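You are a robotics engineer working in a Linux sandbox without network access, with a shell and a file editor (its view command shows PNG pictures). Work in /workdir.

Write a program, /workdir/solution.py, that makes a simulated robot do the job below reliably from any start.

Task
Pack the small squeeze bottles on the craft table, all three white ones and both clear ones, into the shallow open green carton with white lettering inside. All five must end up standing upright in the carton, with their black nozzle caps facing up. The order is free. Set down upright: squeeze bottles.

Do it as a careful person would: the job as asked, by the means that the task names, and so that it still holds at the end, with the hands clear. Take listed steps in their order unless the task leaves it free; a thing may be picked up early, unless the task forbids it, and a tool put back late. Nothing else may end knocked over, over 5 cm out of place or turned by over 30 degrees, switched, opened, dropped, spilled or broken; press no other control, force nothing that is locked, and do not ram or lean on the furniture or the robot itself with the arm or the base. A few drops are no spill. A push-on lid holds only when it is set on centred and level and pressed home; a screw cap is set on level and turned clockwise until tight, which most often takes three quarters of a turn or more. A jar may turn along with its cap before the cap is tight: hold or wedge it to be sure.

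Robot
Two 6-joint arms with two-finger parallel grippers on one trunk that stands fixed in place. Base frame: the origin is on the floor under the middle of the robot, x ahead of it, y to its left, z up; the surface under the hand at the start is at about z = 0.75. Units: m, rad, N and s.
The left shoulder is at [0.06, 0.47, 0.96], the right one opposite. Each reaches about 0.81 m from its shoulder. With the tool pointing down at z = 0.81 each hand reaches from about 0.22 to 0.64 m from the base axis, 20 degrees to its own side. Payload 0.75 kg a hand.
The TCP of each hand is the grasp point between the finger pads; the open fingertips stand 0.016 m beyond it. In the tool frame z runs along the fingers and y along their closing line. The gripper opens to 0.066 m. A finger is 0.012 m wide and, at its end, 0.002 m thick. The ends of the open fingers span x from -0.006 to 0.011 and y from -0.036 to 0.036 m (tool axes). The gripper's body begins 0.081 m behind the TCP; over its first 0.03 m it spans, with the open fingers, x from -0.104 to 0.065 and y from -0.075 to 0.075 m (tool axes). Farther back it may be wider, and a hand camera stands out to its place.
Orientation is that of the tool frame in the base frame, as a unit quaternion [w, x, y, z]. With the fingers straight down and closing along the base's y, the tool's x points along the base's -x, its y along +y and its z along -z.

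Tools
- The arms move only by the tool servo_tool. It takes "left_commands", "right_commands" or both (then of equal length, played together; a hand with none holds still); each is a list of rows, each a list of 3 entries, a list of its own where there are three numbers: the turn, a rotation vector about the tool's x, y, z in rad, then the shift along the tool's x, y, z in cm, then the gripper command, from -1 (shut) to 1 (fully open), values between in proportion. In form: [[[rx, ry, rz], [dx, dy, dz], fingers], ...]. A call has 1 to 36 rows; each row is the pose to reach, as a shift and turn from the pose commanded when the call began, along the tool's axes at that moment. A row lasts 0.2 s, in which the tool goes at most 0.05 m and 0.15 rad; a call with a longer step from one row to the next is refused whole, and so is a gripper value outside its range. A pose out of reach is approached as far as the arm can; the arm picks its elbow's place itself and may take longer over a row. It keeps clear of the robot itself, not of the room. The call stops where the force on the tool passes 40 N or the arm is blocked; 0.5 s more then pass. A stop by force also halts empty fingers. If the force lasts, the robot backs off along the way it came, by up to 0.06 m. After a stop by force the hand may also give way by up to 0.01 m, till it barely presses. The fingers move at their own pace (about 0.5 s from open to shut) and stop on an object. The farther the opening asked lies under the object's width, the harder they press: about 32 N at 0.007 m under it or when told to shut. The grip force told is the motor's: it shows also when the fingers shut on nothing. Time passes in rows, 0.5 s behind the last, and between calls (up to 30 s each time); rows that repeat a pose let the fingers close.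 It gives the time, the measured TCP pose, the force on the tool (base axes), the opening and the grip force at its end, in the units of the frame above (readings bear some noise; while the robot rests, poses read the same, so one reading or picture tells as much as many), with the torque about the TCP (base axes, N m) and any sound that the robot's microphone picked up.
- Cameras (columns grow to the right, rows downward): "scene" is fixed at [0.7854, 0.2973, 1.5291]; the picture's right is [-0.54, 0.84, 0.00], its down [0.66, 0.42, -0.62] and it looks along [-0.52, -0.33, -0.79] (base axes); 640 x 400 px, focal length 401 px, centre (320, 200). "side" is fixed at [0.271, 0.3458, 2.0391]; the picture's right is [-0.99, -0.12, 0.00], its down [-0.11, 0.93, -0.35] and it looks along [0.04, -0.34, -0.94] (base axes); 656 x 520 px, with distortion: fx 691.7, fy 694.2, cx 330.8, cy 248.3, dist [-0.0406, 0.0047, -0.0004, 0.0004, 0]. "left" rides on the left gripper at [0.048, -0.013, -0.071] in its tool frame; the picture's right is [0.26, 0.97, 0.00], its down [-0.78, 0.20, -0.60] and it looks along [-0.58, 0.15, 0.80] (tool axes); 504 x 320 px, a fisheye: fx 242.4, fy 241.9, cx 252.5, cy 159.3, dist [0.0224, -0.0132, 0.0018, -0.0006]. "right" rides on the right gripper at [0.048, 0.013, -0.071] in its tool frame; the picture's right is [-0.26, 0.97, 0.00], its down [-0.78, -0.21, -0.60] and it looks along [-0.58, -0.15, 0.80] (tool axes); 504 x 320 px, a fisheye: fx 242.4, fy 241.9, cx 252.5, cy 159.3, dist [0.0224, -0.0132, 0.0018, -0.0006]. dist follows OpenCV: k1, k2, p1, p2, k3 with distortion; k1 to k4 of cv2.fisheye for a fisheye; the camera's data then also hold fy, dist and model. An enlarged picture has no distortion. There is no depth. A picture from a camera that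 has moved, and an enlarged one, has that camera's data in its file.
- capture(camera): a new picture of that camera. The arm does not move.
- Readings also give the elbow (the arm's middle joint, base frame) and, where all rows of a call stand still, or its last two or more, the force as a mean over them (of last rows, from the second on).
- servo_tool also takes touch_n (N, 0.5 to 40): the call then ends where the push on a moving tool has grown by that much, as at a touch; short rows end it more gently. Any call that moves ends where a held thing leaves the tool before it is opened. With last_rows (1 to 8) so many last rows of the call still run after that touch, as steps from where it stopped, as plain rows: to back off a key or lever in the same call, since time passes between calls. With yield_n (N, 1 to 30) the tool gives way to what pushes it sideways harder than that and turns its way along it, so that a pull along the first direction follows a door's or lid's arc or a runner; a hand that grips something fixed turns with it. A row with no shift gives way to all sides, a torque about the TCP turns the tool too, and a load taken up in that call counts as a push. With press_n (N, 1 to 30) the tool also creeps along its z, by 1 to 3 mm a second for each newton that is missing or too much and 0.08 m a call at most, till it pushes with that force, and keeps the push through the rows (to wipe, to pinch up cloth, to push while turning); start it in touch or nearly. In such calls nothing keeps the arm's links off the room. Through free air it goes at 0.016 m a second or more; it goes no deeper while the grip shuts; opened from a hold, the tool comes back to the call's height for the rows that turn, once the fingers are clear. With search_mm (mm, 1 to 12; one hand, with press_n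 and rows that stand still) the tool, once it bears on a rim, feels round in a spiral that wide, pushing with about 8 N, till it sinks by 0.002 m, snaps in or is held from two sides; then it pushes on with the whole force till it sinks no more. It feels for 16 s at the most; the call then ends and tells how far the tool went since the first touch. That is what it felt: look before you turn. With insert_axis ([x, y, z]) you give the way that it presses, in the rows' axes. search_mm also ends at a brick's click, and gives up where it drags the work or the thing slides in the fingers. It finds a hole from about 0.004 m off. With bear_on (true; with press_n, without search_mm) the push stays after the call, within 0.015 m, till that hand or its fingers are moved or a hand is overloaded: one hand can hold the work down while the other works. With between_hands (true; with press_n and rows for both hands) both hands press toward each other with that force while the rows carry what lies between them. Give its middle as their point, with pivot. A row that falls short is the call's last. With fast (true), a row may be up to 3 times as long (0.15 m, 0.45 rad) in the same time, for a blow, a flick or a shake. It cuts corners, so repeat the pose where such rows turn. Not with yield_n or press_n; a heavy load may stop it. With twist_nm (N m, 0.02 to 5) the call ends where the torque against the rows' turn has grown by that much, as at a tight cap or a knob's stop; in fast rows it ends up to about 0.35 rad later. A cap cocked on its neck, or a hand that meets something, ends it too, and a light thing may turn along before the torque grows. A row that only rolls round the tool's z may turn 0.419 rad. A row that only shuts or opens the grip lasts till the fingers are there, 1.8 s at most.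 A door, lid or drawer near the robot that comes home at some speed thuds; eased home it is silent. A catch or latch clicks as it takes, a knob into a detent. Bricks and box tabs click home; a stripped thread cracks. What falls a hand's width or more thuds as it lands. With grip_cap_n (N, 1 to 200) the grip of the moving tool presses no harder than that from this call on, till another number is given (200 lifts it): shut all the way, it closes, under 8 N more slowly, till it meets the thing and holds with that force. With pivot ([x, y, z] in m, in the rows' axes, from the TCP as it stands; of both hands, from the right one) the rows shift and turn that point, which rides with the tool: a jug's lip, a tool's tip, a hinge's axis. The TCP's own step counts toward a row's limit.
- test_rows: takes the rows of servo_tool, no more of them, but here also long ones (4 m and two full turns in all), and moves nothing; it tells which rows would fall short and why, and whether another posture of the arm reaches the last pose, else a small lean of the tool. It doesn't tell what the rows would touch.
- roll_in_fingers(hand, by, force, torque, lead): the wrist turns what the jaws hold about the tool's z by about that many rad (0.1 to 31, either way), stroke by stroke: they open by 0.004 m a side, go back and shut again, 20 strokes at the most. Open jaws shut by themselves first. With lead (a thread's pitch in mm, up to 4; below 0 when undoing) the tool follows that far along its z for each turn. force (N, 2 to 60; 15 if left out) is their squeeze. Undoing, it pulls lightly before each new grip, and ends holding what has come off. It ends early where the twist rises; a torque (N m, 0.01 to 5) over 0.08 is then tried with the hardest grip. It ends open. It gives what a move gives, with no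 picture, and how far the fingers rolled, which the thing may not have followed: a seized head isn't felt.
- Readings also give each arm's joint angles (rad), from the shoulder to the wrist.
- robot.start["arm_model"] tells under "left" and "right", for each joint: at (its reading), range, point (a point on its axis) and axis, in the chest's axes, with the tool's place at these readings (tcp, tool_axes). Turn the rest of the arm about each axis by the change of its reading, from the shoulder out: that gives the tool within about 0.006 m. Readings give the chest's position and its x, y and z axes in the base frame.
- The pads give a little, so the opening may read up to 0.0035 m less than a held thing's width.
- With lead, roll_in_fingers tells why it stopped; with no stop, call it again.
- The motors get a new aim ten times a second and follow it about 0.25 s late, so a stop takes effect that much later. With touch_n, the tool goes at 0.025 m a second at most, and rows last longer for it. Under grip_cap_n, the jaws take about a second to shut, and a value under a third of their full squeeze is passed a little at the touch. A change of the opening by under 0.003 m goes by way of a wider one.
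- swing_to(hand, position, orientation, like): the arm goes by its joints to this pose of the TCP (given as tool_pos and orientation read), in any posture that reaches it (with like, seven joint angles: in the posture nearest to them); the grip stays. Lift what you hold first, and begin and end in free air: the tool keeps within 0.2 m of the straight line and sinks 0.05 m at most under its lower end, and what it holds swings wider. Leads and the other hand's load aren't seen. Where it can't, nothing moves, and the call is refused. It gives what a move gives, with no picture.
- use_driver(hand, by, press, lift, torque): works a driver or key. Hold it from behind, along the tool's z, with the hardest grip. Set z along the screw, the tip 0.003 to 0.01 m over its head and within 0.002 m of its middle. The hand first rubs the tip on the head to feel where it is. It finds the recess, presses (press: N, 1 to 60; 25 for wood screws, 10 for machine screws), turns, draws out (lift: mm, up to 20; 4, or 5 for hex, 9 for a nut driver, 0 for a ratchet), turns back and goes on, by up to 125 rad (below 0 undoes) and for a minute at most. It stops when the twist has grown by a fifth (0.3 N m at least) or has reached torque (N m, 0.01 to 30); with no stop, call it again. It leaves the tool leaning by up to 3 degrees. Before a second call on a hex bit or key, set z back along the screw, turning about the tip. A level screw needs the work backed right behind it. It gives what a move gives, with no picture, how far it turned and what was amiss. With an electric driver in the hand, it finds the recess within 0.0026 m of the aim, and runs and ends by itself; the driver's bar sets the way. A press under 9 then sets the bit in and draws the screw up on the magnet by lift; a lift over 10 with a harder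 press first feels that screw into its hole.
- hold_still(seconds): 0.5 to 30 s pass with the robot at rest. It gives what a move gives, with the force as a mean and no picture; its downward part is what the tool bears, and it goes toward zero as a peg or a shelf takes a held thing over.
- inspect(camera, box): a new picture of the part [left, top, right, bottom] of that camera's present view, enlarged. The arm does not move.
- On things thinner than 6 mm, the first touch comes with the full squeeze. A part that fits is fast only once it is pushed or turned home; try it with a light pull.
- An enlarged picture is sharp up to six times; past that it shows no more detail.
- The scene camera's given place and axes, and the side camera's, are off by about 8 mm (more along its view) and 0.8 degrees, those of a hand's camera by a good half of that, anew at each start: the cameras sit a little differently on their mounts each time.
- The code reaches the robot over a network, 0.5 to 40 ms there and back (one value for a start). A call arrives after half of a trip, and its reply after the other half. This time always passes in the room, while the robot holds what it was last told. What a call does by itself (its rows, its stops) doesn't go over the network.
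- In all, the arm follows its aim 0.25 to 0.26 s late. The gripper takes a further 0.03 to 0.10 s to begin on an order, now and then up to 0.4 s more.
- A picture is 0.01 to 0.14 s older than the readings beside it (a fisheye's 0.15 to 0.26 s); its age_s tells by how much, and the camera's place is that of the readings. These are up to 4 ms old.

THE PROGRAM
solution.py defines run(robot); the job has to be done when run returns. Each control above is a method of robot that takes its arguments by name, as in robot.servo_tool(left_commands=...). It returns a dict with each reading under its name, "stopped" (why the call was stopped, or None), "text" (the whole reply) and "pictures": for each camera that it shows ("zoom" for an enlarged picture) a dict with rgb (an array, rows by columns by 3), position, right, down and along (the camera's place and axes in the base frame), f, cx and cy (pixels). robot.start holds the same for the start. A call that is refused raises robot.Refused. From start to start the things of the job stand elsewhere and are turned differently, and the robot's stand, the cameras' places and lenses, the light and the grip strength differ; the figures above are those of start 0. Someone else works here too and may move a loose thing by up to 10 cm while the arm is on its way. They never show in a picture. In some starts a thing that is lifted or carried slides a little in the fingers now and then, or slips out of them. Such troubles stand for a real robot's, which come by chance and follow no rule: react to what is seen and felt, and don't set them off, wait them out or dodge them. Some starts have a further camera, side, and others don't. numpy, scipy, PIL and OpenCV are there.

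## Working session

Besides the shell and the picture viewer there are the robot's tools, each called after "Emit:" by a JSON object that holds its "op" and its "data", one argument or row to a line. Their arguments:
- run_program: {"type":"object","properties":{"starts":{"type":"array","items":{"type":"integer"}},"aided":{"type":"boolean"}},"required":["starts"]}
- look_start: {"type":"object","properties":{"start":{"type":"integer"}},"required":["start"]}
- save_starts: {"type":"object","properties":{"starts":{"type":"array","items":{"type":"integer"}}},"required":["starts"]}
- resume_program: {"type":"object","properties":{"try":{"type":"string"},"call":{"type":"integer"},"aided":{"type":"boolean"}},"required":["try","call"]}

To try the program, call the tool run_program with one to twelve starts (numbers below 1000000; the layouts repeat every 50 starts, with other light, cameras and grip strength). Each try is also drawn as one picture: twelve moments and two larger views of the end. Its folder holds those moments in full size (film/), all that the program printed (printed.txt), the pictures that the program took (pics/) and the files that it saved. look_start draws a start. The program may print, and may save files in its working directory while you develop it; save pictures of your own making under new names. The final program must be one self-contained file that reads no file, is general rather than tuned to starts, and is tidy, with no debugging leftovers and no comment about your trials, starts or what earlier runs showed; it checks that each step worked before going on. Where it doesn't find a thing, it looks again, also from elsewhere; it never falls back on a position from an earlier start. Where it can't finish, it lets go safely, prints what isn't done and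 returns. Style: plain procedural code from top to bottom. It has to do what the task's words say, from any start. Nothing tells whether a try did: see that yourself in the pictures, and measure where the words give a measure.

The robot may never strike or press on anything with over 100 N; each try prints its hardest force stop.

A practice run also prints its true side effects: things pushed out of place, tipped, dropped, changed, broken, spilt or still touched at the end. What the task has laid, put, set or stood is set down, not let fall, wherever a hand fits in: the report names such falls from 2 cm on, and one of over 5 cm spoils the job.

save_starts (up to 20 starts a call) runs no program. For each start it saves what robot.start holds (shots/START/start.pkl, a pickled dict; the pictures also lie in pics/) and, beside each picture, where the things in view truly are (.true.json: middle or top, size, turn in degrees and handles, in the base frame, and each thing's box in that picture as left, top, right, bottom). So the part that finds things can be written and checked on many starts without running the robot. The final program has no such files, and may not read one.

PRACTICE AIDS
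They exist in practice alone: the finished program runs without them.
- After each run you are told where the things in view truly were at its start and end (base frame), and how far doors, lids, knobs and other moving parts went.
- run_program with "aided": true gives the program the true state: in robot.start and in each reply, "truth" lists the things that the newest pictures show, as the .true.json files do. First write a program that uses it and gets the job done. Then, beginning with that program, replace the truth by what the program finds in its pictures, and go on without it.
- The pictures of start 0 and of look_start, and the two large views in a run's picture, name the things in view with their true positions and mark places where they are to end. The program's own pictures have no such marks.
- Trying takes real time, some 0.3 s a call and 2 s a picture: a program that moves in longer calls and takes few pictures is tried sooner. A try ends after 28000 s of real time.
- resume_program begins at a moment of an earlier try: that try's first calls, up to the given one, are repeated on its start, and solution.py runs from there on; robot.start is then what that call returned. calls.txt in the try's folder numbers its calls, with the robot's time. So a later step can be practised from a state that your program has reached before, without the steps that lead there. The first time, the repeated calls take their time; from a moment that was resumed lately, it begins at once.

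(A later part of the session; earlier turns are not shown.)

```bash
cd /workdir; sed -n 1,420p dev/v10.py
```

```text
"""Packs the five squeeze bottles upright into the shallow green carton.

A fixed camera maps the table before every step, which also checks the step before. The hand cameras guide
each grasp and set-down. A pose is [x, y, z, heading, bank, tilt]; a bottle is a pair (foot, axis).
"""
import functools
import itertools

import cv2
import numpy as np
from scipy import ndimage
from scipy.optimize import least_squares
from scipy.spatial import KDTree
from scipy.spatial.transform import Rotation

UP = np.array([0.0, 0.0, 1.0])
HANDS = ("left", "right")
BOTTLES = 5
ROUNDS = 30

# Heights and sizes of the table, the carton (half length, half width) and a bottle.
TABLE, FLOOR, RIM = 0.75, 0.774, 0.786
CARTON = np.array([0.109, 0.0735])
RADIUS, MIDDLE, COLLAR = 0.018, 0.05, 0.086

# The arm, its finger openings and the choices open to the planner.
LINK, WRIST, SPAN = 0.303, 0.2, 0.588
ELBOW_UP = [0, -0.4, 0, 2, 0, 1.5, 0]
TRAVEL, STAND_OFF = 0.985, 0.925
SHUT, LOOSE, WIDE, FULL = 0.0, 0.048, 0.06, 0.066
SQUEEZE = 35
TILTS = np.radians([0, 10, 20, 28, 36, 45, 55, 65])
RAISING, TURNING = np.radians([-55, -45, 45, 55, 65]), np.radians([-105, -90, -75, -60, 60, 75, 90, 105, 120])
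PINCHES = [(hold, opening) for hold in (MIDDLE, 0.035, 0.018, 0.06) for opening in (WIDE, LOOSE)]
SPINS = np.radians(np.arange(-180, 180, 15))
SLOTS = np.array(list(itertools.product(np.linspace(-0.069, 0.069, 7), (-0.033, 0, 0.033))))
TOO_COSTLY, LEFT_OUT = 45.0, 250.0
HANDY = np.array([0.36, 0.0])
LOOKOUTS = np.array([(x, y, TABLE) for y in (0.1, -0.1, 0.34, -0.34) for x in (0.32, 0.56)])

# A bottle's silhouette (radius, height, rounding, slope, part) and the two rims of its black cap.
LOWER, CAP, UPPER, NOZZLE, BODY = range(5)
PROFILE = [(11.5, 81, 0, 0, CAP), (11.5, 85, 0, 0, CAP), (11.5, 89, 0, 0, CAP), (11.5, 90, 4.4, 30, CAP),
           (11.5, 90, 4.4, 50, CAP), (5.3, 104, 0, 8, NOZZLE), (4.8, 110, 0, 8, NOZZLE), (3.2, 117, 0, 12, NOZZLE),
           (18, 65, 13, 15, BODY), *[(18, z, 0, 0, BODY) for z in (8, 20, 32, 44, 54, 62)],
           *[(18, 2.2, 2.2, slope, BODY) for slope in (-30, -55, -78)]]
CONTOUR = np.array([(r / 1e3, z / 1e3, rounding / 1e3, np.radians(90 + side * (slope - 90)), part)
                    for r, z, rounding, slope, part in PROFILE for side in (1, -1)]).T
ARCS = np.array([(0.01135, 0.078, np.radians(a), 1, LOWER) for a in range(-66, 67, 22)]
                + [(0.0069, 0.0945, np.radians(a), -1, UPPER) for a in range(-50, 51, 25)]).T
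PART = np.r_[CONTOUR[4], ARCS[4]]

# Points along the carton's walls, and the way that each wall faces.
WALLS, FACING = np.array([(n + t * n[::-1], n) for n in np.array([(1, 0), (-1, 0), (0, 1), (0, -1)])
                          for t in np.linspace(-0.92, 0.92, 10 if n[0] else 14)]).transpose(1, 0, 2)

# Scores that a fitted outline needs, and the slopes of a bottle's axis that are searched.
SURE, LIKELY, FAINT = 0.72, 0.6, 0.42
STANDING, LYING, LEANING = (np.pi / 2,), (0, 0.28, 0.55), (0.8, 1.05)

# The share of a correction that is applied when it comes from a partly hidden view.
TRUST = 0.7

# The state of each arm, and the place of each fixed camera on the map.
arms, eyes = {}, {}


# ---------------------------------------------------------------- geometry

def length(v):
    return np.linalg.norm(v, axis=-1)


def unit(v):
    return v / (length(v)[..., None] + 1e-12)


def angle(a, b):
    return np.arccos(np.clip((a * b).sum(-1), -1, 1))


def turn(vector):
    return Rotation.from_rotvec(vector).as_matrix()


def turn_between(a, b):
    return turn(unit(np.cross(a, b)) * angle(a, b))


def mesh(*axes):
    return np.stack(np.meshgrid(*axes, indexing="ij"), -1).reshape(-1, len(axes))


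def in_carton(carton, local):
    return np.r_[carton[:2], FLOOR] + local @ turn(carton[2] * UP)[:, :2].T


def beyond_walls(carton, points):
    return np.abs((points[..., :2] - carton[:2]) @ turn(carton[2] * UP)[:2, :2]) - CARTON


def upright(bottle):
    return bottle[1][2] > 0.99


def packed(bottle):
    return upright(bottle) and bottle[0][2] > (TABLE + FLOOR) / 2


def middle(bottle):
    return bottle[0] + MIDDLE * bottle[1]


def apart(a, b):
    return length((middle(a) - middle(b))[:2])


def body_gap(a, b):
    """The gap between two bottles, seen from above."""
    first, second = (foot[:2] + np.linspace(0.015, 0.105, 5)[:, None] * axis[:2] for foot, axis in (a, b))
    return length(first[:, None] - second).min() - 2 * RADIUS


# ---------------------------------------------------------------- pictures

def project(cam, points):
    d = points - cam["position"]
    x, y, z = d @ cam["right"], d @ cam["down"], d @ cam["along"]
    k = cam.get("dist")
    if cam.get("model") == "fisheye":
        r = np.hypot(x, y) + 1e-9
        t = np.arctan2(r, z)
        q = t * t
        s = t * (1 + q * (k[0] + q * (k[1] + q * (k[2] + q * k[3])))) / r
        x, y = x * s, y * s
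    else:
        x, y = x / np.maximum(z, 1e-3), y / np.maximum(z, 1e-3)
        if k is not None:
            q = x * x + y * y
            s = 1 + q * (k[0] + q * (k[1] + q * k[4]))
            x, y = (x * s + 2 * k[2] * x * y + k[3] * (q + 2 * x * x),
                    y * s + 2 * k[3] * x * y + k[2] * (q + 2 * y * y))
    return np.stack([cam["cx"] + cam["f"] * x, cam["cy"] + cam.get("fy", cam["f"]) * y], -1)


def carried(cam, position, rot=np.eye(3)):
    return dict(cam, position=position + rot @ cam["position"], **{k: rot @ cam[k] for k in ("right", "down", "along")})


def placement(cam):
    return {k: cam[k] for k in ("position", "right", "down", "along")}


def develop(picture):
    """Adds the maps that outlines are matched against: brightness, greenness and edge direction."""
    rgb = cv2.GaussianBlur(picture["rgb"].astype(np.float32), (0, 0), 0.6)
    grey = rgb.mean(2)
    exposure = float(np.percentile(grey, 75))
    dy, dx = np.gradient(rgb, axis=(0, 1))
    flow = cv2.GaussianBlur(np.stack([dx * dx - dy * dy, 2 * dx * dy, dx * dx + dy * dy], 2).sum(3), (0, 0), 0.7)
    return dict(picture, colour=rgb, light=np.log(grey + 15), bright=np.clip(5 * grey / exposure - 2, 0, 1),
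                green=100 * (rgb[..., 1] - rgb[..., 0]) / exposure, flow=flow[..., :2] / (flow[..., 2:] + 12))


def in_batches(function, *arrays):
    """Applies a function to a thousand rows at a time, to spare memory."""
    return np.concatenate([function(*(array[i:i + 1000] for array in arrays)) for i in range(0, len(arrays[0]), 1000)])


def sample(image, pixels):
    return in_batches(lambda grid: cv2.remap(image, grid, None, cv2.INTER_LINEAR, borderValue=(np.nan,) * 3),
                      pixels.astype(np.float32) - 0.5)


def contrast(image, pixels, normals, reach):
    return np.nan_to_num(sample(image, pixels + reach * normals) - sample(image, pixels - reach * normals))


def climb(score, x, steps, rounds):
    """Pattern search for the highest score, halving the steps each round."""
    ways = mesh(*[(0, -step, step) for step in steps])
    for _ in range(rounds):
        for _ in range(8):
            best = score(x + ways).argmax()
            x = x + ways[best]
            if best == 0:
                break
        ways = ways / 2
    return x


def snap(outline, strength, x, prior, reaches):
    """Pulls an outline onto the strongest edges within each reach (pixels) in turn."""
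    for reach in reaches:
        pixels, normals = outline(x[None])
        across = np.arange(-reach, reach + 0.01, 0.25)
        found = strength(pixels + across[:, None, None] * normals, normals, 1)
        best = across[found.argmax(0)]
        weight = np.clip(found.max(0), 0, 1) * (np.abs(best) < reach)
        edges = pixels + best[:, None] * normals

        def misfit(x):
            off = np.nan_to_num(((outline(x[None])[0] - edges) * normals).sum(-1)[0]) / (0.25 * reach)
            return np.r_[weight * off * (1 + off ** 2) ** -0.4, prior(x[None])[0]]

        x = least_squares(misfit, x, x_scale=0.01, max_nfev=8).x
    return x


def mount_shift(cam):
    """How far a hand camera (given in tool axes) sits off its stated place, from the open fingers' outline."""
    corners = np.array([[0.0122, 0.0477, -0.0086], [0.0082, 0.0334, 0.0164],
                        [-0.0019, 0.0332, 0.0164], [-0.0139, 0.0363, -0.0186]])
    points, ahead = [], []
    for side, (i, count) in itertools.product((-1, 1), enumerate((8, 3, 8))):
        a, b = corners[i] * [1, side, 1], corners[i + 1] * [1, side, 1]
        points += [a + (b - a) * (k + 0.5) / count for k in range(count)]
        ahead += [side * unit(b - a) * 0.001] * count
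    points = np.array(points)
    outward = unit(project(cam, points + ahead) - project(cam, points))[:, ::-1] * [-1, 1]

    def score(shifts, reach):
        return np.tanh(3 * contrast(cam["light"], project(cam, points - shifts[:, None]), outward, reach)).mean(1)

    grid = mesh(*[np.arange(-0.014, 0.0141, 0.002)] * 3)
    shifts = np.array([climb(lambda x: score(x, 1.2), x, [0.001] * 3, 4) for x in grid[np.argsort(-score(grid, 3))[:20]]])
    return shifts[score(shifts, 1.2).argmax()]


# ---------------------------------------------------------------- bottles in a picture

def bottle_outline(cam, feet, axes):
    """Pixels and outward normals of the outlines that bottles in these poses would show."""
    axes = np.broadcast_to(axes, feet.shape)
    eye = cam["position"] - feet
    height = (eye * axes).sum(1, keepdims=True)
    front = eye - height * axes
    away = length(front)[:, None] + 1e-6
    frame = np.stack([front / away, np.cross(axes, front / away), axes], 1)
    r, z, rounding, slope, _ = CONTOUR
    rise = np.arctan2(height - z, away)
    forward = np.minimum(r / away, 1) * (np.cos(slope) * np.cos(rise)) ** 2 - np.sin(slope) * np.sin(rise)
    normals = np.stack(np.broadcast_arrays(forward, np.cos(slope), np.sin(slope) * np.cos(rise)), -1)
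    points = z[:, None] * UP + (r - rounding)[:, None] * unit(normals * [1, 1, 0]) + rounding[:, None] * normals
    r, z, a, sign, _ = ARCS
    out = sign[:, None] * unit(np.stack([(height - z) * np.cos(a), (height - z) * np.sin(a), r - away * np.cos(a)], -1))
    rims = np.broadcast_to(np.stack([r * np.cos(a), r * np.sin(a), z], -1), out.shape)
    points = feet[:, None] + np.concatenate([points, rims], 1) @ frame
    pixels = project(cam, points)
    return pixels, unit(project(cam, points + 0.001 * np.concatenate([normals, out], 1) @ frame) - pixels)


def edge_reach(cam, points):
    return np.clip(0.002 * cam["f"] / length(cam["position"] - points), 1, 3.5)


def bottle_score(cam, feet, axes):
    """Near 1 where a dark cap lies between a lighter nozzle and body, with edges running along the outline."""
    pixels, normals = bottle_outline(cam, feet, axes)
    step = np.tanh(2 * contrast(cam["light"], pixels, normals, edge_reach(cam, feet + COLLAR * axes)[:, None, None]))
    flow, (nx, ny) = np.nan_to_num(sample(cam["flow"], pixels)), np.moveaxis(normals, -1, 0)
    along = flow[..., 0] * (nx * nx - ny * ny) + 2 * flow[..., 1] * nx * ny
    lower, sides, upper = (step[:, PART == part].mean(1) for part in (LOWER, CAP, UPPER))
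    return (0.15 * (lower + sides + upper + np.minimum(lower, upper))
            + sum(weight * along[:, PART == part].mean(1) for part, weight in ((CAP, 0.1), (NOZZLE, 0.05), (BODY, 0.25))))


def bottle_edges(cam, pixels, normals, reach):
    step = contrast(cam["colour"], pixels, normals, reach)
    return np.where(PART < NOZZLE, step.mean(-1), length(step) / 1.7) / 20


def fit_bottle(cam, bottle, prior):
    """The best fitting bottle near a guess, and its score. The prior gives misfits in standard deviations."""
    foot, axis = bottle
    collar = foot + COLLAR * axis
    view = unit(cam["position"] - collar)
    side = unit(np.cross(axis, view))

    def pose(x):
        axes = unit(axis + x[:, 3:] @ [side, np.cross(side, axis)])
        return collar + x[:, :3] @ [side, np.cross(view, side), view] - COLLAR * axes, axes

    x = climb(lambda x: bottle_score(cam, *pose(x)) - 0.004 * (prior(*pose(x)) ** 2).sum(1), np.zeros(5),
              [0.0015, 0.0015, 0.04 * length(cam["position"] - collar), 0.05, 0.05], 2)
    x = snap(lambda x: bottle_outline(cam, *pose(x)), functools.partial(bottle_edges, cam), x,
             lambda x: prior(*pose(x)), (edge_reach(cam, collar) + 1, 2, 1.5))
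    feet, axes = pose(x[None])
    return (feet[0], axes[0]), bottle_score(cam, feet, axes)[0]


def resting(guess, pivot, lean, drop, slide):
    """Prior for a bottle that rests as guessed, seen by a camera that may be turned a little about the pivot."""
    foot, axis = guess

    def prior(feet, axes):
        shift = feet + MIDDLE * axes - middle(guess)
        if not upright(guess):
            return np.c_[shift / [slide, slide, 3 * drop], (axes - axis) / [0.2, 0.2, 3 * lean]]
        return np.c_[shift[:, :2] / slide, (((feet - pivot) * axes).sum(1) + pivot[2] - foot[2]) / drop, axes[:, :2] / lean]

    return prior


def best_guesses(cam, feet, axes, count):
    """The best scoring of these bottles, each with its cap at another place in the picture."""
    scores, collars = in_batches(functools.partial(bottle_score, cam), feet, axes), feet + COLLAR * axes
    pixels, guesses = project(cam, collars), []
    while len(guesses) < count and scores.max() > (0.3 if guesses else -1):
        best = scores.argmax()
        guesses.append((feet[best], axes[best]))
        scores[length(pixels - pixels[best]) < 4 * edge_reach(cam, collars[best])] = -1
    return guesses


def bottles_near(cam, bottle, radius, rise, prior, count):
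    """Fits from a guess and from the best few places around it."""
    steps = np.arange(-radius, radius + 1e-4, 0.002)
    feet = bottle[0] + mesh(steps, steps, np.linspace(-rise, rise, 5))
    guesses = best_guesses(cam, feet, np.broadcast_to(bottle[1], feet.shape), count)
    return [fit_bottle(cam, guess, prior) for guess in guesses + [bottle]]


def dark_caps(cam, carton, axes):
    """Feet and axes of the bottles, resting in the carton or on the table, whose caps would lie on dark spots."""
    height = COLLAR * axes[0, 2] + RADIUS * length(axes[0, :2])
    grid, found = mesh(np.arange(0.12, 0.82, 0.0025), np.arange(-0.62, 0.62, 0.0025), [FLOOR + height]), []
    grid = grid[length(grid - cam["position"]) < cam["range"]]
    sight = grid - cam["position"]
    views, lower = unit(-sight), grid + sight * (TABLE - FLOOR) / sight[:, 2:]
    for axis in axes:
        outside = beyond_walls(carton, grid - (COLLAR - MIDDLE) * axis).max(1) > -0.014
        collars = np.where(outside[:, None], lower, grid)
        front = unit(views - np.outer(views @ axis, axis))
        cap, nozzle, shoulder = sample(cam["light"], project(cam, np.stack(
            [collars + r * front + z * axis for r, z in ((0.011, 0.001), (0.004, 0.014), (0.017, -0.017))], 1))).T
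        feet = collars[(nozzle - cap > 0.1) & (shoulder - cap > 0.2)] - COLLAR * axis
        found.append(np.c_[feet, np.broadcast_to(axis, feet.shape)])
    return np.hsplit(np.concatenate(found), 2)


def same_cap(cam, a, b):
    first, second = (foot + COLLAR * axis - cam["position"] for foot, axis in (a, b))
    return length(np.cross(unit(first), second)) < 0.012


def find_bottles(cam, carton, slopes):
    """Fits of everything like a bottle whose axis rises at about one of the slopes; the best first."""
    fits, distinct = [], []
    for slope in slopes:
        axes = UP[None] if slope in STANDING else turn(np.outer(SPINS, UP)) @ [np.cos(slope), 0, np.sin(slope)]
        feet, axes = dark_caps(cam, carton, axes)
        for guess in best_guesses(cam, feet, axes, 12) if len(feet) else []:
            (foot, axis), score = fit_bottle(cam, guess, resting(guess, guess[0], cam["lean"], 0.1 * cam["lean"], 1))
            if upright(guess):
                fits.append(((foot, UP), score))
            elif axis[2] < np.sin(slope + 0.16):
                fits.append(((foot, axis), score - 0.1 * abs(axis[2])))
    for bottle, score in sorted(fits, key=lambda fit: -fit[1]):
        if not any(same_cap(cam, bottle, other) for other, _ in distinct):
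            distinct.append((bottle, score))
    return distinct


# ---------------------------------------------------------------- the carton in a picture

def carton_outline(cam, carton, pivot, x):
    """Silhouettes of a carton (x, y, yaw) shifted by x[:, :3], with the camera turned about the pivot by x[:, 3:]."""
    rot = turn(x[:, 3:])
    frame = turn(carton[2] * UP).T @ rot
    centre = pivot + (np.r_[carton[:2], TABLE] + x[:, :3] - pivot)[:, None] @ rot
    eye = (cam["position"] - centre) @ frame.transpose(0, 2, 1)
    near = ((eye[..., :2] - WALLS * CARTON) * FACING).sum(-1) > 0
    points = centre + WALLS * CARTON @ frame[:, :2] + np.where(near, 0, RIM - TABLE)[..., None] * frame[:, 2:]
    pixels = project(cam, points)
    along = unit(project(cam, points + 0.001 * FACING[:, ::-1] * [-1, 1] @ frame[:, :2]) - pixels)
    return pixels, along[..., ::-1] * [-1, 1]


def carton_edges(cam, pixels, normals, reach):
    table = np.nan_to_num(sample(cam["bright"], pixels + (reach + 1) * normals))
    return -contrast(cam["green"], pixels, normals, reach) * table / 15


def carton_score(cam, carton, pivot=TABLE * UP, x=np.zeros((1, 6)), reach=2):
    return np.tanh(carton_edges(cam, *carton_outline(cam, carton, pivot, x), reach) / 1.5).mean(1)


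def fit_carton(cam, carton, pivot, spread, grid):
    """The best x for carton_outline, from a grid of guesses and with these standard deviations, and its score."""
    reach = np.clip(0.005 * cam["f"] / length(cam["position"] - np.r_[carton[:2], FLOOR]), 2, 8)

    def score(x, reach):
        return carton_score(cam, carton, pivot, x, reach) - 0.003 * ((x / spread) ** 2).sum(1)

    x = climb(lambda x: score(x, 0.6 * reach), grid[in_batches(lambda x: score(x, reach), grid).argmax()],
              np.minimum(spread, [0.003] * 3 + [0.02] * 3), 2)
    x = snap(functools.partial(carton_outline, cam, carton, pivot), functools.partial(carton_edges, cam), x,
             lambda x: x / spread, (reach, 0.5 * reach + 1, 2))
    return x, carton_score(cam, carton, pivot, x[None])[0]


def find_carton(cam):
    """Tries the carton's outline all around the green parts within reach, since glare may whiten half of it."""
    xs, ys = np.arange(0.2, 0.7, 0.008), np.arange(-0.36, 0.36, 0.008)
    centres = mesh(xs, ys, [FLOOR])
    ring = np.array([turn(a * UP)[0] * r for a in np.arange(0, 6.2, 0.4) for r in (0.03, 0.06)])
    green = (sample(cam["green"], project(cam, centres[:, None] + ring)) > 6).mean(1)
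    seeds = (green > 0.6 * green.max()).reshape(len(xs), -1)
    centres = centres[ndimage.binary_dilation(seeds, iterations=10).ravel()]
    if not len(centres):
        return np.zeros(3), 0
    yaws, shifts = np.radians(range(0, 180, 6)), np.c_[centres[:, :2], np.zeros((len(centres), 4))]
    scores = [carton_score(cam, np.r_[0, 0, yaw], x=shifts, reach=3) for yaw in yaws]
    i, j = np.unravel_index(np.argmax(scores), np.shape(scores))
    x, score = fit_carton(cam, np.r_[centres[j, :2], yaws[i]], np.r_[centres[j, :2], TABLE],
                          np.array([0.05, 0.05, 0.015, 1e-4, 1e-4, 0.3]), np.zeros((1, 6)))
    sight = np.r_[centres[j, :2], FLOOR] + x[:3] @ turn(x[5] * UP) - cam["position"]
    centre = cam["position"] + sight * (FLOOR - cam["position"][2]) / sight[2]
    return np.r_[centre[:2], yaws[i] - x[5]], score
```

```bash
cd /workdir; sed -n 420,900p dev/v10.py
```

```text
    return np.r_[centre[:2], yaws[i] - x[5]], score


# ---------------------------------------------------------------- moving an arm

def read(reply):
    for hand, arm in arms.items():
        w, x, y, z = reply[hand + "_orientation"]
        arm.update(pos=np.array(reply[hand + "_tool_pos"]), rot=Rotation.from_quat([x, y, z, w]).as_matrix(),
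                   width=reply[hand + "_gripper_width"], push=reply[hand + "_wrist_force"][2])


def set_up(robot):
    """Per arm: 'offset' leads from the map to its readings, 'skew' from its read attitude to the true one."""
    pictures = robot.start["pictures"]
    eyes.clear()
    eyes.update({name: placement(pictures[name]) for name in ("scene", "side") if name in pictures})
    for hand in HANDS:
        shoulder = np.add(robot.start["arm_model"][hand]["point"][1], robot.start["chest position"])
        arms[hand] = dict(shoulder=shoulder, offset=np.zeros(3), skew=np.eye(3), aligned_on=None,
                          opening=FULL, load=None, origin=None, astray=False, parked=False, failures=[])
    read(robot.start)
    for hand, arm in arms.items():
        cam = carried(develop(pictures[hand]), -arm["rot"].T @ arm["pos"], arm["rot"].T)
        arm.update(aim=(arm["pos"], arm["rot"]), mount=placement(carried(cam, mount_shift(cam))))


def attitude(poses):
    rots = Rotation.from_euler("ZXY", poses[..., 3:].reshape(-1, 3) * [1, 1, -1]).as_matrix() * [-1, 1, -1]
    return rots.reshape(poses.shape[:-1] + (3, 3))


def bearing(hand, points):
    out = points[..., :2] - arms[hand]["shoulder"][:2]
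    return np.arctan2(out[..., 1], out[..., 0])


def pose_of(hand, points, rots):
    swerve = (np.arctan2(-rots[..., 0, 1], rots[..., 1, 1]) - bearing(hand, points) + np.pi) % (2 * np.pi) - np.pi
    angles = [bearing(hand, points) + swerve, np.arcsin(np.clip(rots[..., 2, 1], -1, 1)),
              np.arctan2(-rots[..., 2, 0], -rots[..., 2, 2])]
    return np.concatenate([points, np.stack(angles, -1)], -1)


def aim(hand):
    position, rot = arms[hand]["aim"]
    return pose_of(hand, position, rot @ arms[hand]["skew"])


def present_pose(hand):
    arm = arms[hand]
    return pose_of(hand, arm["pos"], arm["rot"] @ arm["skew"])


def shifted(poses, shift):
    return np.concatenate([poses[..., :3] + shift, poses[..., 3:]], -1)


def at_height(poses, z):
    return shifted(poses, (z - poses[..., 2:3]) * UP)


def backed(poses, distance):
    return shifted(poses, -distance * attitude(poses)[..., 2])


def stand_off(poses):
    steepness = np.maximum(-attitude(poses)[..., 2:, 2], 0.1)
    return backed(poses, np.clip((STAND_OFF - poses[..., 2:3]) / steepness, 0, 0.2))


def beside(hand, swing=0.0, reach=0.23):
    """A pose near the shoulder, swung outward by this angle."""
    shoulder = arms[hand]["shoulder"]
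    heading = swing * np.sign(shoulder[1])
    return np.r_[shoulder + turn(heading * UP) @ [reach, 0, 0.1], heading, 0, 0]


def forearm(wrist):
    """The forearm's direction, with the elbow up and the wrist at this place relative to the shoulder."""
    out, slope = unit(wrist), np.arccos(np.minimum(length(wrist) / (2 * LINK), 1))[..., None]
    return out * np.cos(slope) - np.cross(out, unit(np.cross(UP, wrist))) * np.sin(slope)


def parking_place(hand):
    """The pose beside the shoulder in which the arm hides least of the table from the scene camera."""
    shoulder, eye = arms[hand]["shoulder"], eyes["scene"]["position"]
    rays = unit(mesh(np.linspace(0.2, 0.62, 8), np.linspace(-0.36, 0.4, 13), [TABLE, TABLE + 0.1]) - eye)

    def hidden(pose):
        wrist = pose[:3] + WRIST * UP
        joints = np.array([shoulder, wrist - LINK * forearm(wrist - shoulder), wrist, pose[:3]]) - eye
        links = np.linspace(joints[:-1], joints[1:], 8).reshape(-1, 3)
        return ((length(np.cross(rays[:, None], links)) < 0.075) & (rays @ links.T > 0)).any(1).sum()

    return min((beside(hand, swing, reach) for swing in (1.05, 1.6) for reach in (0.23, 0.4)), key=hidden)


def rows(hand, path):
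    arm = arms[hand]
    start, axes = arm["aim"]
    turns = Rotation.from_matrix(axes.T @ attitude(path) @ arm["skew"].T).as_rotvec()
    for before, rotation in zip(turns, turns[1:]):
        if length(rotation - before) > np.pi:
            rotation -= 2 * np.pi * unit(rotation)
    return {hand + "_commands": [[rotation.tolist(), shift.tolist(), 2 * arm["opening"] / FULL - 1]
                                 for rotation, shift in zip(turns, 100 * (path[:, :3] - start) @ axes)]}


def move(robot, hand, pose, step=0.04, hold=0, **options):
    """Goes straight to a pose, easing in and out. False if the robot stopped the move."""
    arm, start = arms[hand], aim(hand)
    change = pose - start
    count = int(np.ceil(1.5 * max(length(change[:3]) / step, np.abs(change[3:]).sum() / 0.145, 1e-3)))
    t = np.minimum(np.arange(1, count + hold + 1) / count, 1)
    arm["parked"] = False
    for path in np.array_split(start + (t * t * (3 - 2 * t))[:, None] * change, int(np.ceil(len(t) / 36))):
        reply = robot.servo_tool(**rows(hand, path), **options)
        read(reply)
        dbg("move", hand, path[-1], "err", np.round(1000 * (arm["pos"] - path[-1, :3]), 1), "F", reply[hand + "_wrist_force"], "w", arm["width"], [l for l in reply["text"].split("\n") if "out of reach" in l] or "")
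        arm["aim"] = path[-1, :3], attitude(path[-1]) @ arm["skew"].T
        if reply["stopped"] or "out of reach" in reply["text"]:
            arm.update(aim=(arm["pos"], arm["rot"]), astray=True)
            return not reply["stopped"] and length(pose[:3] - arm["pos"]) < 0.02
    return True


def settle(robot, hand, pose, tolerance, **options):
    """Goes to a pose and makes up for how far the soft arm trails. False if it is held back."""
    arm = arms[hand]
    for _ in range(3):
        lag = arm["aim"][0] - arm["pos"] if length(pose[:3] - arm["pos"]) < 0.06 else -0.005 * UP
        if not move(robot, hand, shifted(pose, np.clip(lag, -0.015, [0.015, 0.015, 0.03])), 0.025, **options):
            return False
        if length(pose[:3] - arm["pos"]) < tolerance:
            break
    return length(pose[:3] - arm["pos"]) < tolerance + 0.006


def fingers(robot, hand, opening):
    arms[hand]["opening"] = opening
    return move(robot, hand, aim(hand), hold=5 if opening == SHUT else 3, grip_cap_n=SQUEEZE)


def holding(hand):
    arm = arms[hand]
    if arm["width"] < RADIUS:
        arm["load"] = None
    return arm["load"] is not None


def set_out(robot, hand, pose):
    """From the parking place to a pose, coming down to it from above all the bottles."""
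    return all(move(robot, hand, point, 0.048) for point in (beside(hand), at_height(pose, max(pose[2], TRAVEL)), pose))


def regain_posture(robot, hand, pose):
    """After a stop or a move out of reach, brings the arm back to its elbow-up posture."""
    arm = arms[hand]
    rot = attitude(pose) @ arm["skew"].T
    x, y, z, w = Rotation.from_matrix(rot).as_quat()
    try:
        read(robot.swing_to(hand=hand, position=pose[:3].tolist(), orientation=[w, x, y, z], like=ELBOW_UP))
        arm.update(aim=(pose[:3], rot), astray=False)
    except robot.Refused as refusal:
        print(f"The {hand} arm keeps its posture: {refusal}")


def park(robot, hand):
    """Backs out, rises and swings aside, out of the cameras' way. A bottle in the hand stays there."""
    arm = arms[hand]
    if arm["parked"]:
        return
    if aim(hand)[2] < STAND_OFF - 0.01 and not holding(hand):
        move(robot, hand, shifted(stand_off(aim(hand)), 0.015 * UP), 0.02)
    for _ in range(3):
        if aim(hand)[2] >= TRAVEL or move(robot, hand, at_height(aim(hand), TRAVEL + 0.015)):
            break
    if not holding(hand):
        arm["opening"] = FULL
    ready = beside(hand)
    move(robot, hand, ready, 0.048)
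    if arm["astray"]:
        regain_posture(robot, hand, ready)
    arm["parked"] = move(robot, hand, parking_place(hand), 0.048)


# ---------------------------------------------------------------- what an arm can do, and at what cost

def strain(hand, poses):
    """Cost of the arm's posture at each pose: infinite near full stretch, a straight wrist or a joint's end."""
    rot = attitude(poses) @ arms[hand]["skew"].T
    wrist = poses[..., :3] - WRIST * rot[..., 2] - arms[hand]["shoulder"]
    span, link = length(wrist), forearm(wrist)
    hinge = unit(np.cross(link, rot[..., 2]))
    bend, roll, spin = angle(link, rot[..., 2]), angle(hinge, unit(np.cross(UP, wrist))), angle(hinge, rot[..., 1])
    possible = (length(wrist[..., :2]) > 0.1) & (span < SPAN) & (bend > 0.25) & (bend < 2.1) & (roll < 2.2) & (spin < 2.8)
    cost = (np.maximum(span - 0.555, 0) / 0.02) ** 2 + (np.maximum(0.55 - bend, 0) / 0.2) ** 2 + (roll / 1.7) ** 4
    return np.where(possible, cost, np.inf)


def gripper_balls(hand, opening):
    """Balls (x, y, z, radius in tool axes) that cover the fingers, their rail, the camera and the wrist."""
    balls = []
    for back, side, edge in itertools.product((0.002, 0.014, 0.028, 0.044, 0.062, 0.082), (-1, 1), (-1, 0, 1)):
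        r = 0.002 + min(0.28 * back, 0.016)
        balls.append([0.003 + edge * (0.004 + 0.33 * min(back, 0.07) - r / 2), side * (opening / 2 + r), 0.016 - back, r])
    balls += [[x, y, -0.099, 0.018] for x in (-0.018, 0.018) for y in np.linspace(-0.066, 0.066, 7)]
    across = arms[hand]["mount"]["position"][1]
    balls += [[0.051, across, -0.076, 0.016], [0.048, across, -0.097, 0.018]]
    balls += [[-0.078, 0, -0.108, 0.03], [-0.05, 0, -0.13, 0.025]] + [[0, 0, z, 0.045] for z in (-0.14, -0.17, -0.2)]
    return np.array(balls)


def swept(hand, poses, opening):
    """Centres and radii of the gripper's balls all along its way in to each pose."""
    balls = gripper_balls(hand, opening)
    centres = poses[..., None, :3] + balls[:, :3] @ attitude(poses).swapaxes(-1, -2)
    way_out = (stand_off(poses) - poses)[..., None, :3]
    stages = (0, 0.12, 0.25, 0.4, 0.55, 0.75, 1)
    return np.concatenate([centres + t * way_out for t in stages], -2), np.tile(balls[:, 3], len(stages))


def bottle_gap(balls, bottle):
    (centres, radii), (foot, axis) = balls, bottle
    along = (centres - foot) @ axis
    across = np.sqrt(np.maximum(((centres - foot) ** 2).sum(-1) - along ** 2, 0))
    gaps = [np.hypot(np.maximum(across - r, 0), along - np.clip(along, 0, top))
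            for r, top in ((RADIUS, 0.072), (0.012, 0.094), (0.006, 0.123))]
    return (np.min(gaps, 0) - radii).min(-1)


def carton_gap(balls, carton):
    """Clearance from the carton's walls and floor, and from the table."""
    centres, radii = balls
    beyond, z = beyond_walls(carton, centres), centres[..., 2]
    inside = beyond.max(-1) < 0
    walls = np.hypot(np.where(inside, beyond.max(-1), length(np.maximum(beyond, 0))), np.maximum(z - RIM, 0))
    return (np.minimum(walls, z - np.where(inside, FLOOR, TABLE)) - radii).min(-1)


def robot_gap(balls, hand):
    centres, radii = balls
    deck = np.hypot(np.maximum(centres[..., 0] - 0.175, 0), np.maximum(centres[..., 2] - 0.825, 0))
    column = length(centres[..., :2] - arms[hand]["shoulder"][:2]) - 0.09
    return (np.minimum(deck, column) - radii).min(-1)


def intrusion(balls, clutter):
    """Cost of taking the gripper's body low over other things on the table, whose heights aren't known."""
    centres, radii = balls
    centres, radii = centres[:, radii > 0.015], radii[radii > 0.015]
    over = clutter.query(centres[..., :2], distance_upper_bound=0.06)[0] < radii + 0.012
    return 100 * (over * np.maximum(TABLE + 0.2 - centres[..., 2] + radii, 0)).max(1)


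def clearance(hand, pose, opening, bottles):
    """The least gap to the mapped bottles on the way in to a pose in the arm's readings."""
    balls = swept(hand, shifted(pose, -arms[hand]["offset"]), opening)
    return min([bottle_gap(balls, bottle) for bottle in bottles], default=1)


def crowding(gap):
    return 50.0 * (gap < 0.003) + 3 * (np.maximum(0.028 - gap, 0) / 0.02) ** 2


def grip_pose(hand, bottle, rots, hold):
    """Pinches a bottle this far from its foot; a lying one with the fingertips just off the table."""
    foot, axis = bottle
    point = foot + (hold - 0.008 * rots[..., 2] @ axis)[..., None] * axis - 0.003 * rots[..., 0]
    return pose_of(hand, point - (0 if upright(bottle) else 0.007 * rots[..., 2]), rots)


def options(bottle, tilts, opening, carton, others, clutter=None, hold=MIDDLE):
    """Costs, extra costs per other bottle, and poses of the grips on a bottle, by hand, tilt to its axis and spin."""
    foot, axis = bottle
    shape = (len(HANDS), len(tilts), len(SPINS))
    costs, blocks, poses = np.zeros(shape), np.zeros((len(others),) + shape), np.zeros(shape + (6,))
    grips = attitude(mesh([0], [0], [0], SPINS, [0], tilts)).reshape(len(SPINS), -1, 3, 3).swapaxes(0, 1)
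    for i, (hand, arm) in enumerate(arms.items()):
        side = unit(np.cross(axis, 0.01 * (foot - arm["shoulder"]) - UP))
        poses[i] = grip_pose(hand, bottle, np.column_stack([np.cross(side, axis), side, axis]) @ grips, hold)
        reached = shifted(poses[i], arm["offset"])
        stops = [shifted(reached, -0.015 * UP), stand_off(reached), at_height(reached, TRAVEL + 0.01)]
        costs[i] = (strain(hand, np.array(stops)).max(0) + 2 * angle(attitude(reached)[..., 2], -UP) ** 2
                    + 0.3 * (reached[..., 3] - bearing(hand, reached)) ** 2 + 1.5 * (tilts[:, None] < 0))
        change = poses[i][..., None, :] - np.reshape(arm["failures"], (-1, 6))
        same_grip, same_place = length(change * [12, 12, 12, 1, 1, 1]) < 0.45, length(change[..., :3]) < 0.04
        costs[i] += 3 * same_grip.sum(-1) ** 2 + same_place.sum(-1)
        possible = np.isfinite(costs[i])
        if not possible.any():
            continue
        balls = swept(hand, poses[i][possible], opening)
        costs[i][possible] += (crowding(carton_gap(balls, carton) + 0.008) + (intrusion(balls, clutter) if clutter else 0)
                               + crowding(robot_gap((balls[0] + arm["offset"], balls[1]), hand) + 0.004))
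        for n, other in enumerate(others):
            if 0.02 < apart(bottle, other) < 0.3:
                blocks[n, i][possible] = crowding(bottle_gap(balls, other))
    return costs, blocks, poses


def reachable(robot, hand, poses):
    """Asks the robot whether the arm can follow these mapped poses from its parking place."""
    stops = [aim(hand), beside(hand)] + [shifted(pose, arms[hand]["offset"]) for pose in poses]
    path = np.array([a + (b - a) * t for a, b in zip(stops, stops[1:]) for t in (1 / 3, 2 / 3, 1)])
    try:
        text = robot.test_rows(**rows(hand, path))["text"]
        if "fall short" in text: dbg("UNREACHABLE", text)
        return "fall short" not in text
    except robot.Refused:
        return False


def confirm(robot, hand, take, put):
    """None if the arm can do both halves of a step, else 0 or 1 for the half that it can't."""
    fetch = [] if holding(hand) else [at_height(stand_off(take), TRAVEL), stand_off(take), shifted(take, -0.015 * UP),
                                      at_height(take, TRAVEL + 0.01)]
    if reachable(robot, hand, fetch + [at_height(put, TRAVEL), shifted(put, -0.015 * UP), stand_off(put)]):
        return None
    return int(reachable(robot, hand, fetch))


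def held_tilt(hand):
    x, _, z = arms[hand]["load"][1]
    return np.arctan2(-x, -z)


def held_options(hand, tilts, others):
    """Like options, for the bottle that is in this hand already."""
    costs = np.full((len(HANDS), len(tilts), 1), np.inf)
    costs[HANDS.index(hand), np.abs(tilts - held_tilt(hand)) < 0.12] = 0
    return costs, np.zeros((len(others),) + costs.shape), np.zeros(costs.shape + (6,))


def plan_packing(robot, carton, bottles, misplaced=None):
    """The first step of the cheapest way, over all orders, slots and grips, to pack the standing bottles."""
    loose = [bottle for bottle in bottles if upright(bottle) and (bottle is misplaced or not packed(bottle))]
    fixed = [bottle for bottle in bottles if not any(bottle is other for other in loose)]
    slots = [(foot, UP) for foot in in_carton(carton, SLOTS)]
    slots = [slot for slot in slots if all(body_gap(slot, other) > 0.012 for other in fixed)]
    busy = list(filter(holding, HANDS))
    spots = [(arms[hand]["pos"], UP) for hand in busy] + loose + slots + fixed
    first_slot, first_fixed = len(busy) + len(loose), len(spots) - len(fixed)
    table = ([held_options(hand, TILTS, spots) for hand in busy] + [options(b, TILTS, WIDE, carton, spots) for b in loose]
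             + [options(slot, TILTS, LOOSE, carton, spots) for slot in slots])
    gaps = np.array([[body_gap(a, b) for b in spots] for a in spots])

    @functools.lru_cache(None)
    def ways(spot, present):
        costs, blocks, _ = table[spot]
        costs = costs + blocks[list(present)].sum(0)
        if spot >= first_slot:
            costs = costs + crowding(gaps[spot, list(present)] - 0.004).sum()
        return costs.min(2), costs.argmin(2)

    @functools.lru_cache(None)
    def best(left, filled):
        total, choice = LEFT_OUT * len(left), None
        taken = filled + tuple(range(first_fixed, len(spots)))
        for bottle in left[:1] if left and left[0] < len(busy) else left:
            rest = tuple(n for n in left if n != bottle)
            take, take_spin = ways(bottle, rest + taken)
            for slot in range(first_slot, first_fixed):
                if filled and gaps[slot, list(filled)].min() < 0.016:
                    continue
                put, put_spin = ways(slot, rest + taken)
                i, j = divmod((take + put).argmin(), len(TILTS))
                cost = take[i, j] + put[i, j]
                if cost < min(total, TOO_COSTLY):
                    cost += best(rest, tuple(sorted(filled + (slot,))))[0]
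                    if cost < total:
                        total, choice = cost, ((bottle, (i, j, take_spin[i, j])), (slot, (i, j, put_spin[i, j])))
        return total, choice

    for _ in range(20):
        total, choice = best(tuple(range(first_slot)), ())
        if choice is None:
            break
        hand = HANDS[choice[0][1][0]]
        take, put = (table[spot][2][way] for spot, way in choice)
        dbg("plan", total, hand, take, put)
        fault = confirm(robot, hand, take, put)
        if fault is None:
            return dict(hand=hand, bottle=spots[choice[0][0]], take=take, pinch=PINCHES[0],
                        goal=spots[choice[1][0]], put=put, total=total)
        spot, way = choice[fault]
        table[spot][0][way] = np.inf
        ways.cache_clear()
        best.cache_clear()
    return None


def plan_room(robot, carton, bottles):
    """Like plan_packing, but moves a packed bottle too if that lets more of the others in."""
    step = plan_packing(robot, carton, bottles)
    waiting = sum(upright(bottle) and not packed(bottle) for bottle in bottles) + sum(map(holding, HANDS))
    total = step["total"] if step else LEFT_OUT * waiting
    if total < LEFT_OUT:
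        return step
    others = [plan_packing(robot, carton, bottles, bottle) for bottle in filter(packed, bottles)]
    return min([other for other in others if other and other["total"] < total - TOO_COSTLY],
               key=lambda other: other["total"], default=step)


def plan_aside(robot, carton, clutter, bottles, movers, goals, tilts, pinches=PINCHES[:1]):
    """The cheapest step that takes one of the movers (None: the bottle in a hand) to one of the goals, or None."""
    goals = [goal for goal in goals if all(body_gap(goal, other) > 0.04 for other in bottles)]
    puts, choices = [], []
    for goal in goals:
        costs, blocks, _ = options(goal, RAISING, WIDE, carton, bottles, clutter)
        onward = 8 * length(middle(goal)[:2] - HANDY) + (0 if upright(goal) else (costs + blocks.sum(0)).min())
        costs, blocks, poses = options(goal, tilts, LOOSE, carton, bottles, clutter)
        puts.append((costs + blocks.sum(0) + onward, poses))
    for mover, (hold, opening) in itertools.product(movers, pinches):
        if mover is None:
            costs, blocks, takes = held_options(next(filter(holding, HANDS)), tilts, bottles)
        else:
            costs, blocks, takes = options(mover, tilts, opening, carton, bottles, clutter, hold)
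        fetch = costs + blocks.sum(0) + 80 * abs(hold - MIDDLE) + 250 * (WIDE - opening)
        for goal, (leave, poses) in zip(goals, puts):
            for way in np.ndindex(fetch.shape[:2]):
                choices.append((fetch[way].min() + leave[way].min(), dict(
                    hand=HANDS[way[0]], bottle=mover, take=takes[way][fetch[way].argmin()], pinch=(hold, opening),
                    goal=goal, put=poses[way][leave[way].argmin()])))
    refused = []
    for cost, step in sorted(choices, key=lambda choice: choice[0]):
        if cost > TOO_COSTLY or len(refused) > 20:
            break
        if not any(np.array_equal(pose, step[half]) for half in ("take", "put") for pose in refused):
            dbg("aside", cost, step["hand"], step["pinch"], step["bottle"] and np.r_[step["bottle"]], "take", step["take"], "goal", np.r_[step["goal"]], "put", step["put"][3:])
            fault = confirm(robot, step["hand"], step["take"], step["put"])
            if fault is None:
                return step
            refused.append(step["put" if fault else "take"])
    return None


def plan_rescue(aside, bottles, standing, lying):
    """Stands a fallen bottle up, or lays it where that can be done, or takes away a bottle that is in the way."""
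    fallen = [bottle for bottle in bottles if not upright(bottle)]
    step = aside(bottles, fallen, standing, RAISING) or aside(bottles, fallen, lying, TURNING, PINCHES)
    wish = None if step else aside(fallen, fallen, lying, TURNING, PINCHES)
    if wish is None:
        return step
    balls = swept(wish["hand"], wish["take"], wish["pinch"][1])
    blocking = [bottle for bottle in filter(upright, bottles) if bottle_gap(balls, bottle) < 0.015]
    out_of_the_way = [goal for goal in standing if bottle_gap(balls, goal) > 0.03]
    return aside(bottles, blocking, out_of_the_way, TILTS)


def plan(robot, carton, bottles):
    """The next step, or None. What has fallen or can't go straight into the carton goes by a bare spot on the table."""
    fallen = [bottle for bottle in bottles if not upright(bottle)]
    loose = [bottle for bottle in bottles if upright(bottle) and not packed(bottle)]
    busy = list(filter(holding, HANDS))
    step = plan_room(robot, carton, bottles) if busy or not fallen else None
    if step or not (busy or fallen or loose):
        return step
    cams = [fixed_view(robot, name) for name in eyes]
    spots = bare_spots(cams[0], carton)
    standing = [(spot, UP) for spot in spots]
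    directions = turn(np.outer((1.6, 2.4, 3.14, -2.4, -1.6), UP))[:, 0]
    lying = [(spot + RADIUS * UP - MIDDLE * axis, axis) for spot in spots for axis in directions]
    aside = functools.partial(plan_aside, robot, carton, find_clutter(cams, carton, bottles))
    if busy:
        tilts = np.array([held_tilt(busy[0])])
        return aside(bottles, [None], standing, tilts) or aside(bottles, [None], lying, tilts)
    if fallen:
        return plan_rescue(aside, bottles, standing, lying) or plan_room(robot, carton, bottles)
    return aside(bottles, [bottle for bottle in loose if length(bottle[0][:2] - HANDY) > 0.15], standing, TILTS)


# ---------------------------------------------------------------- mapping the table

def fixed_view(robot, name):
    return dict(develop(robot.capture(camera=name)["pictures"][name]), name=name, range=2.0, lean=0.01, **eyes[name])


def hand_view(robot, hand):
    """A picture from the resting hand, placed in the arm's own readings."""
    arm = arms[hand]
```

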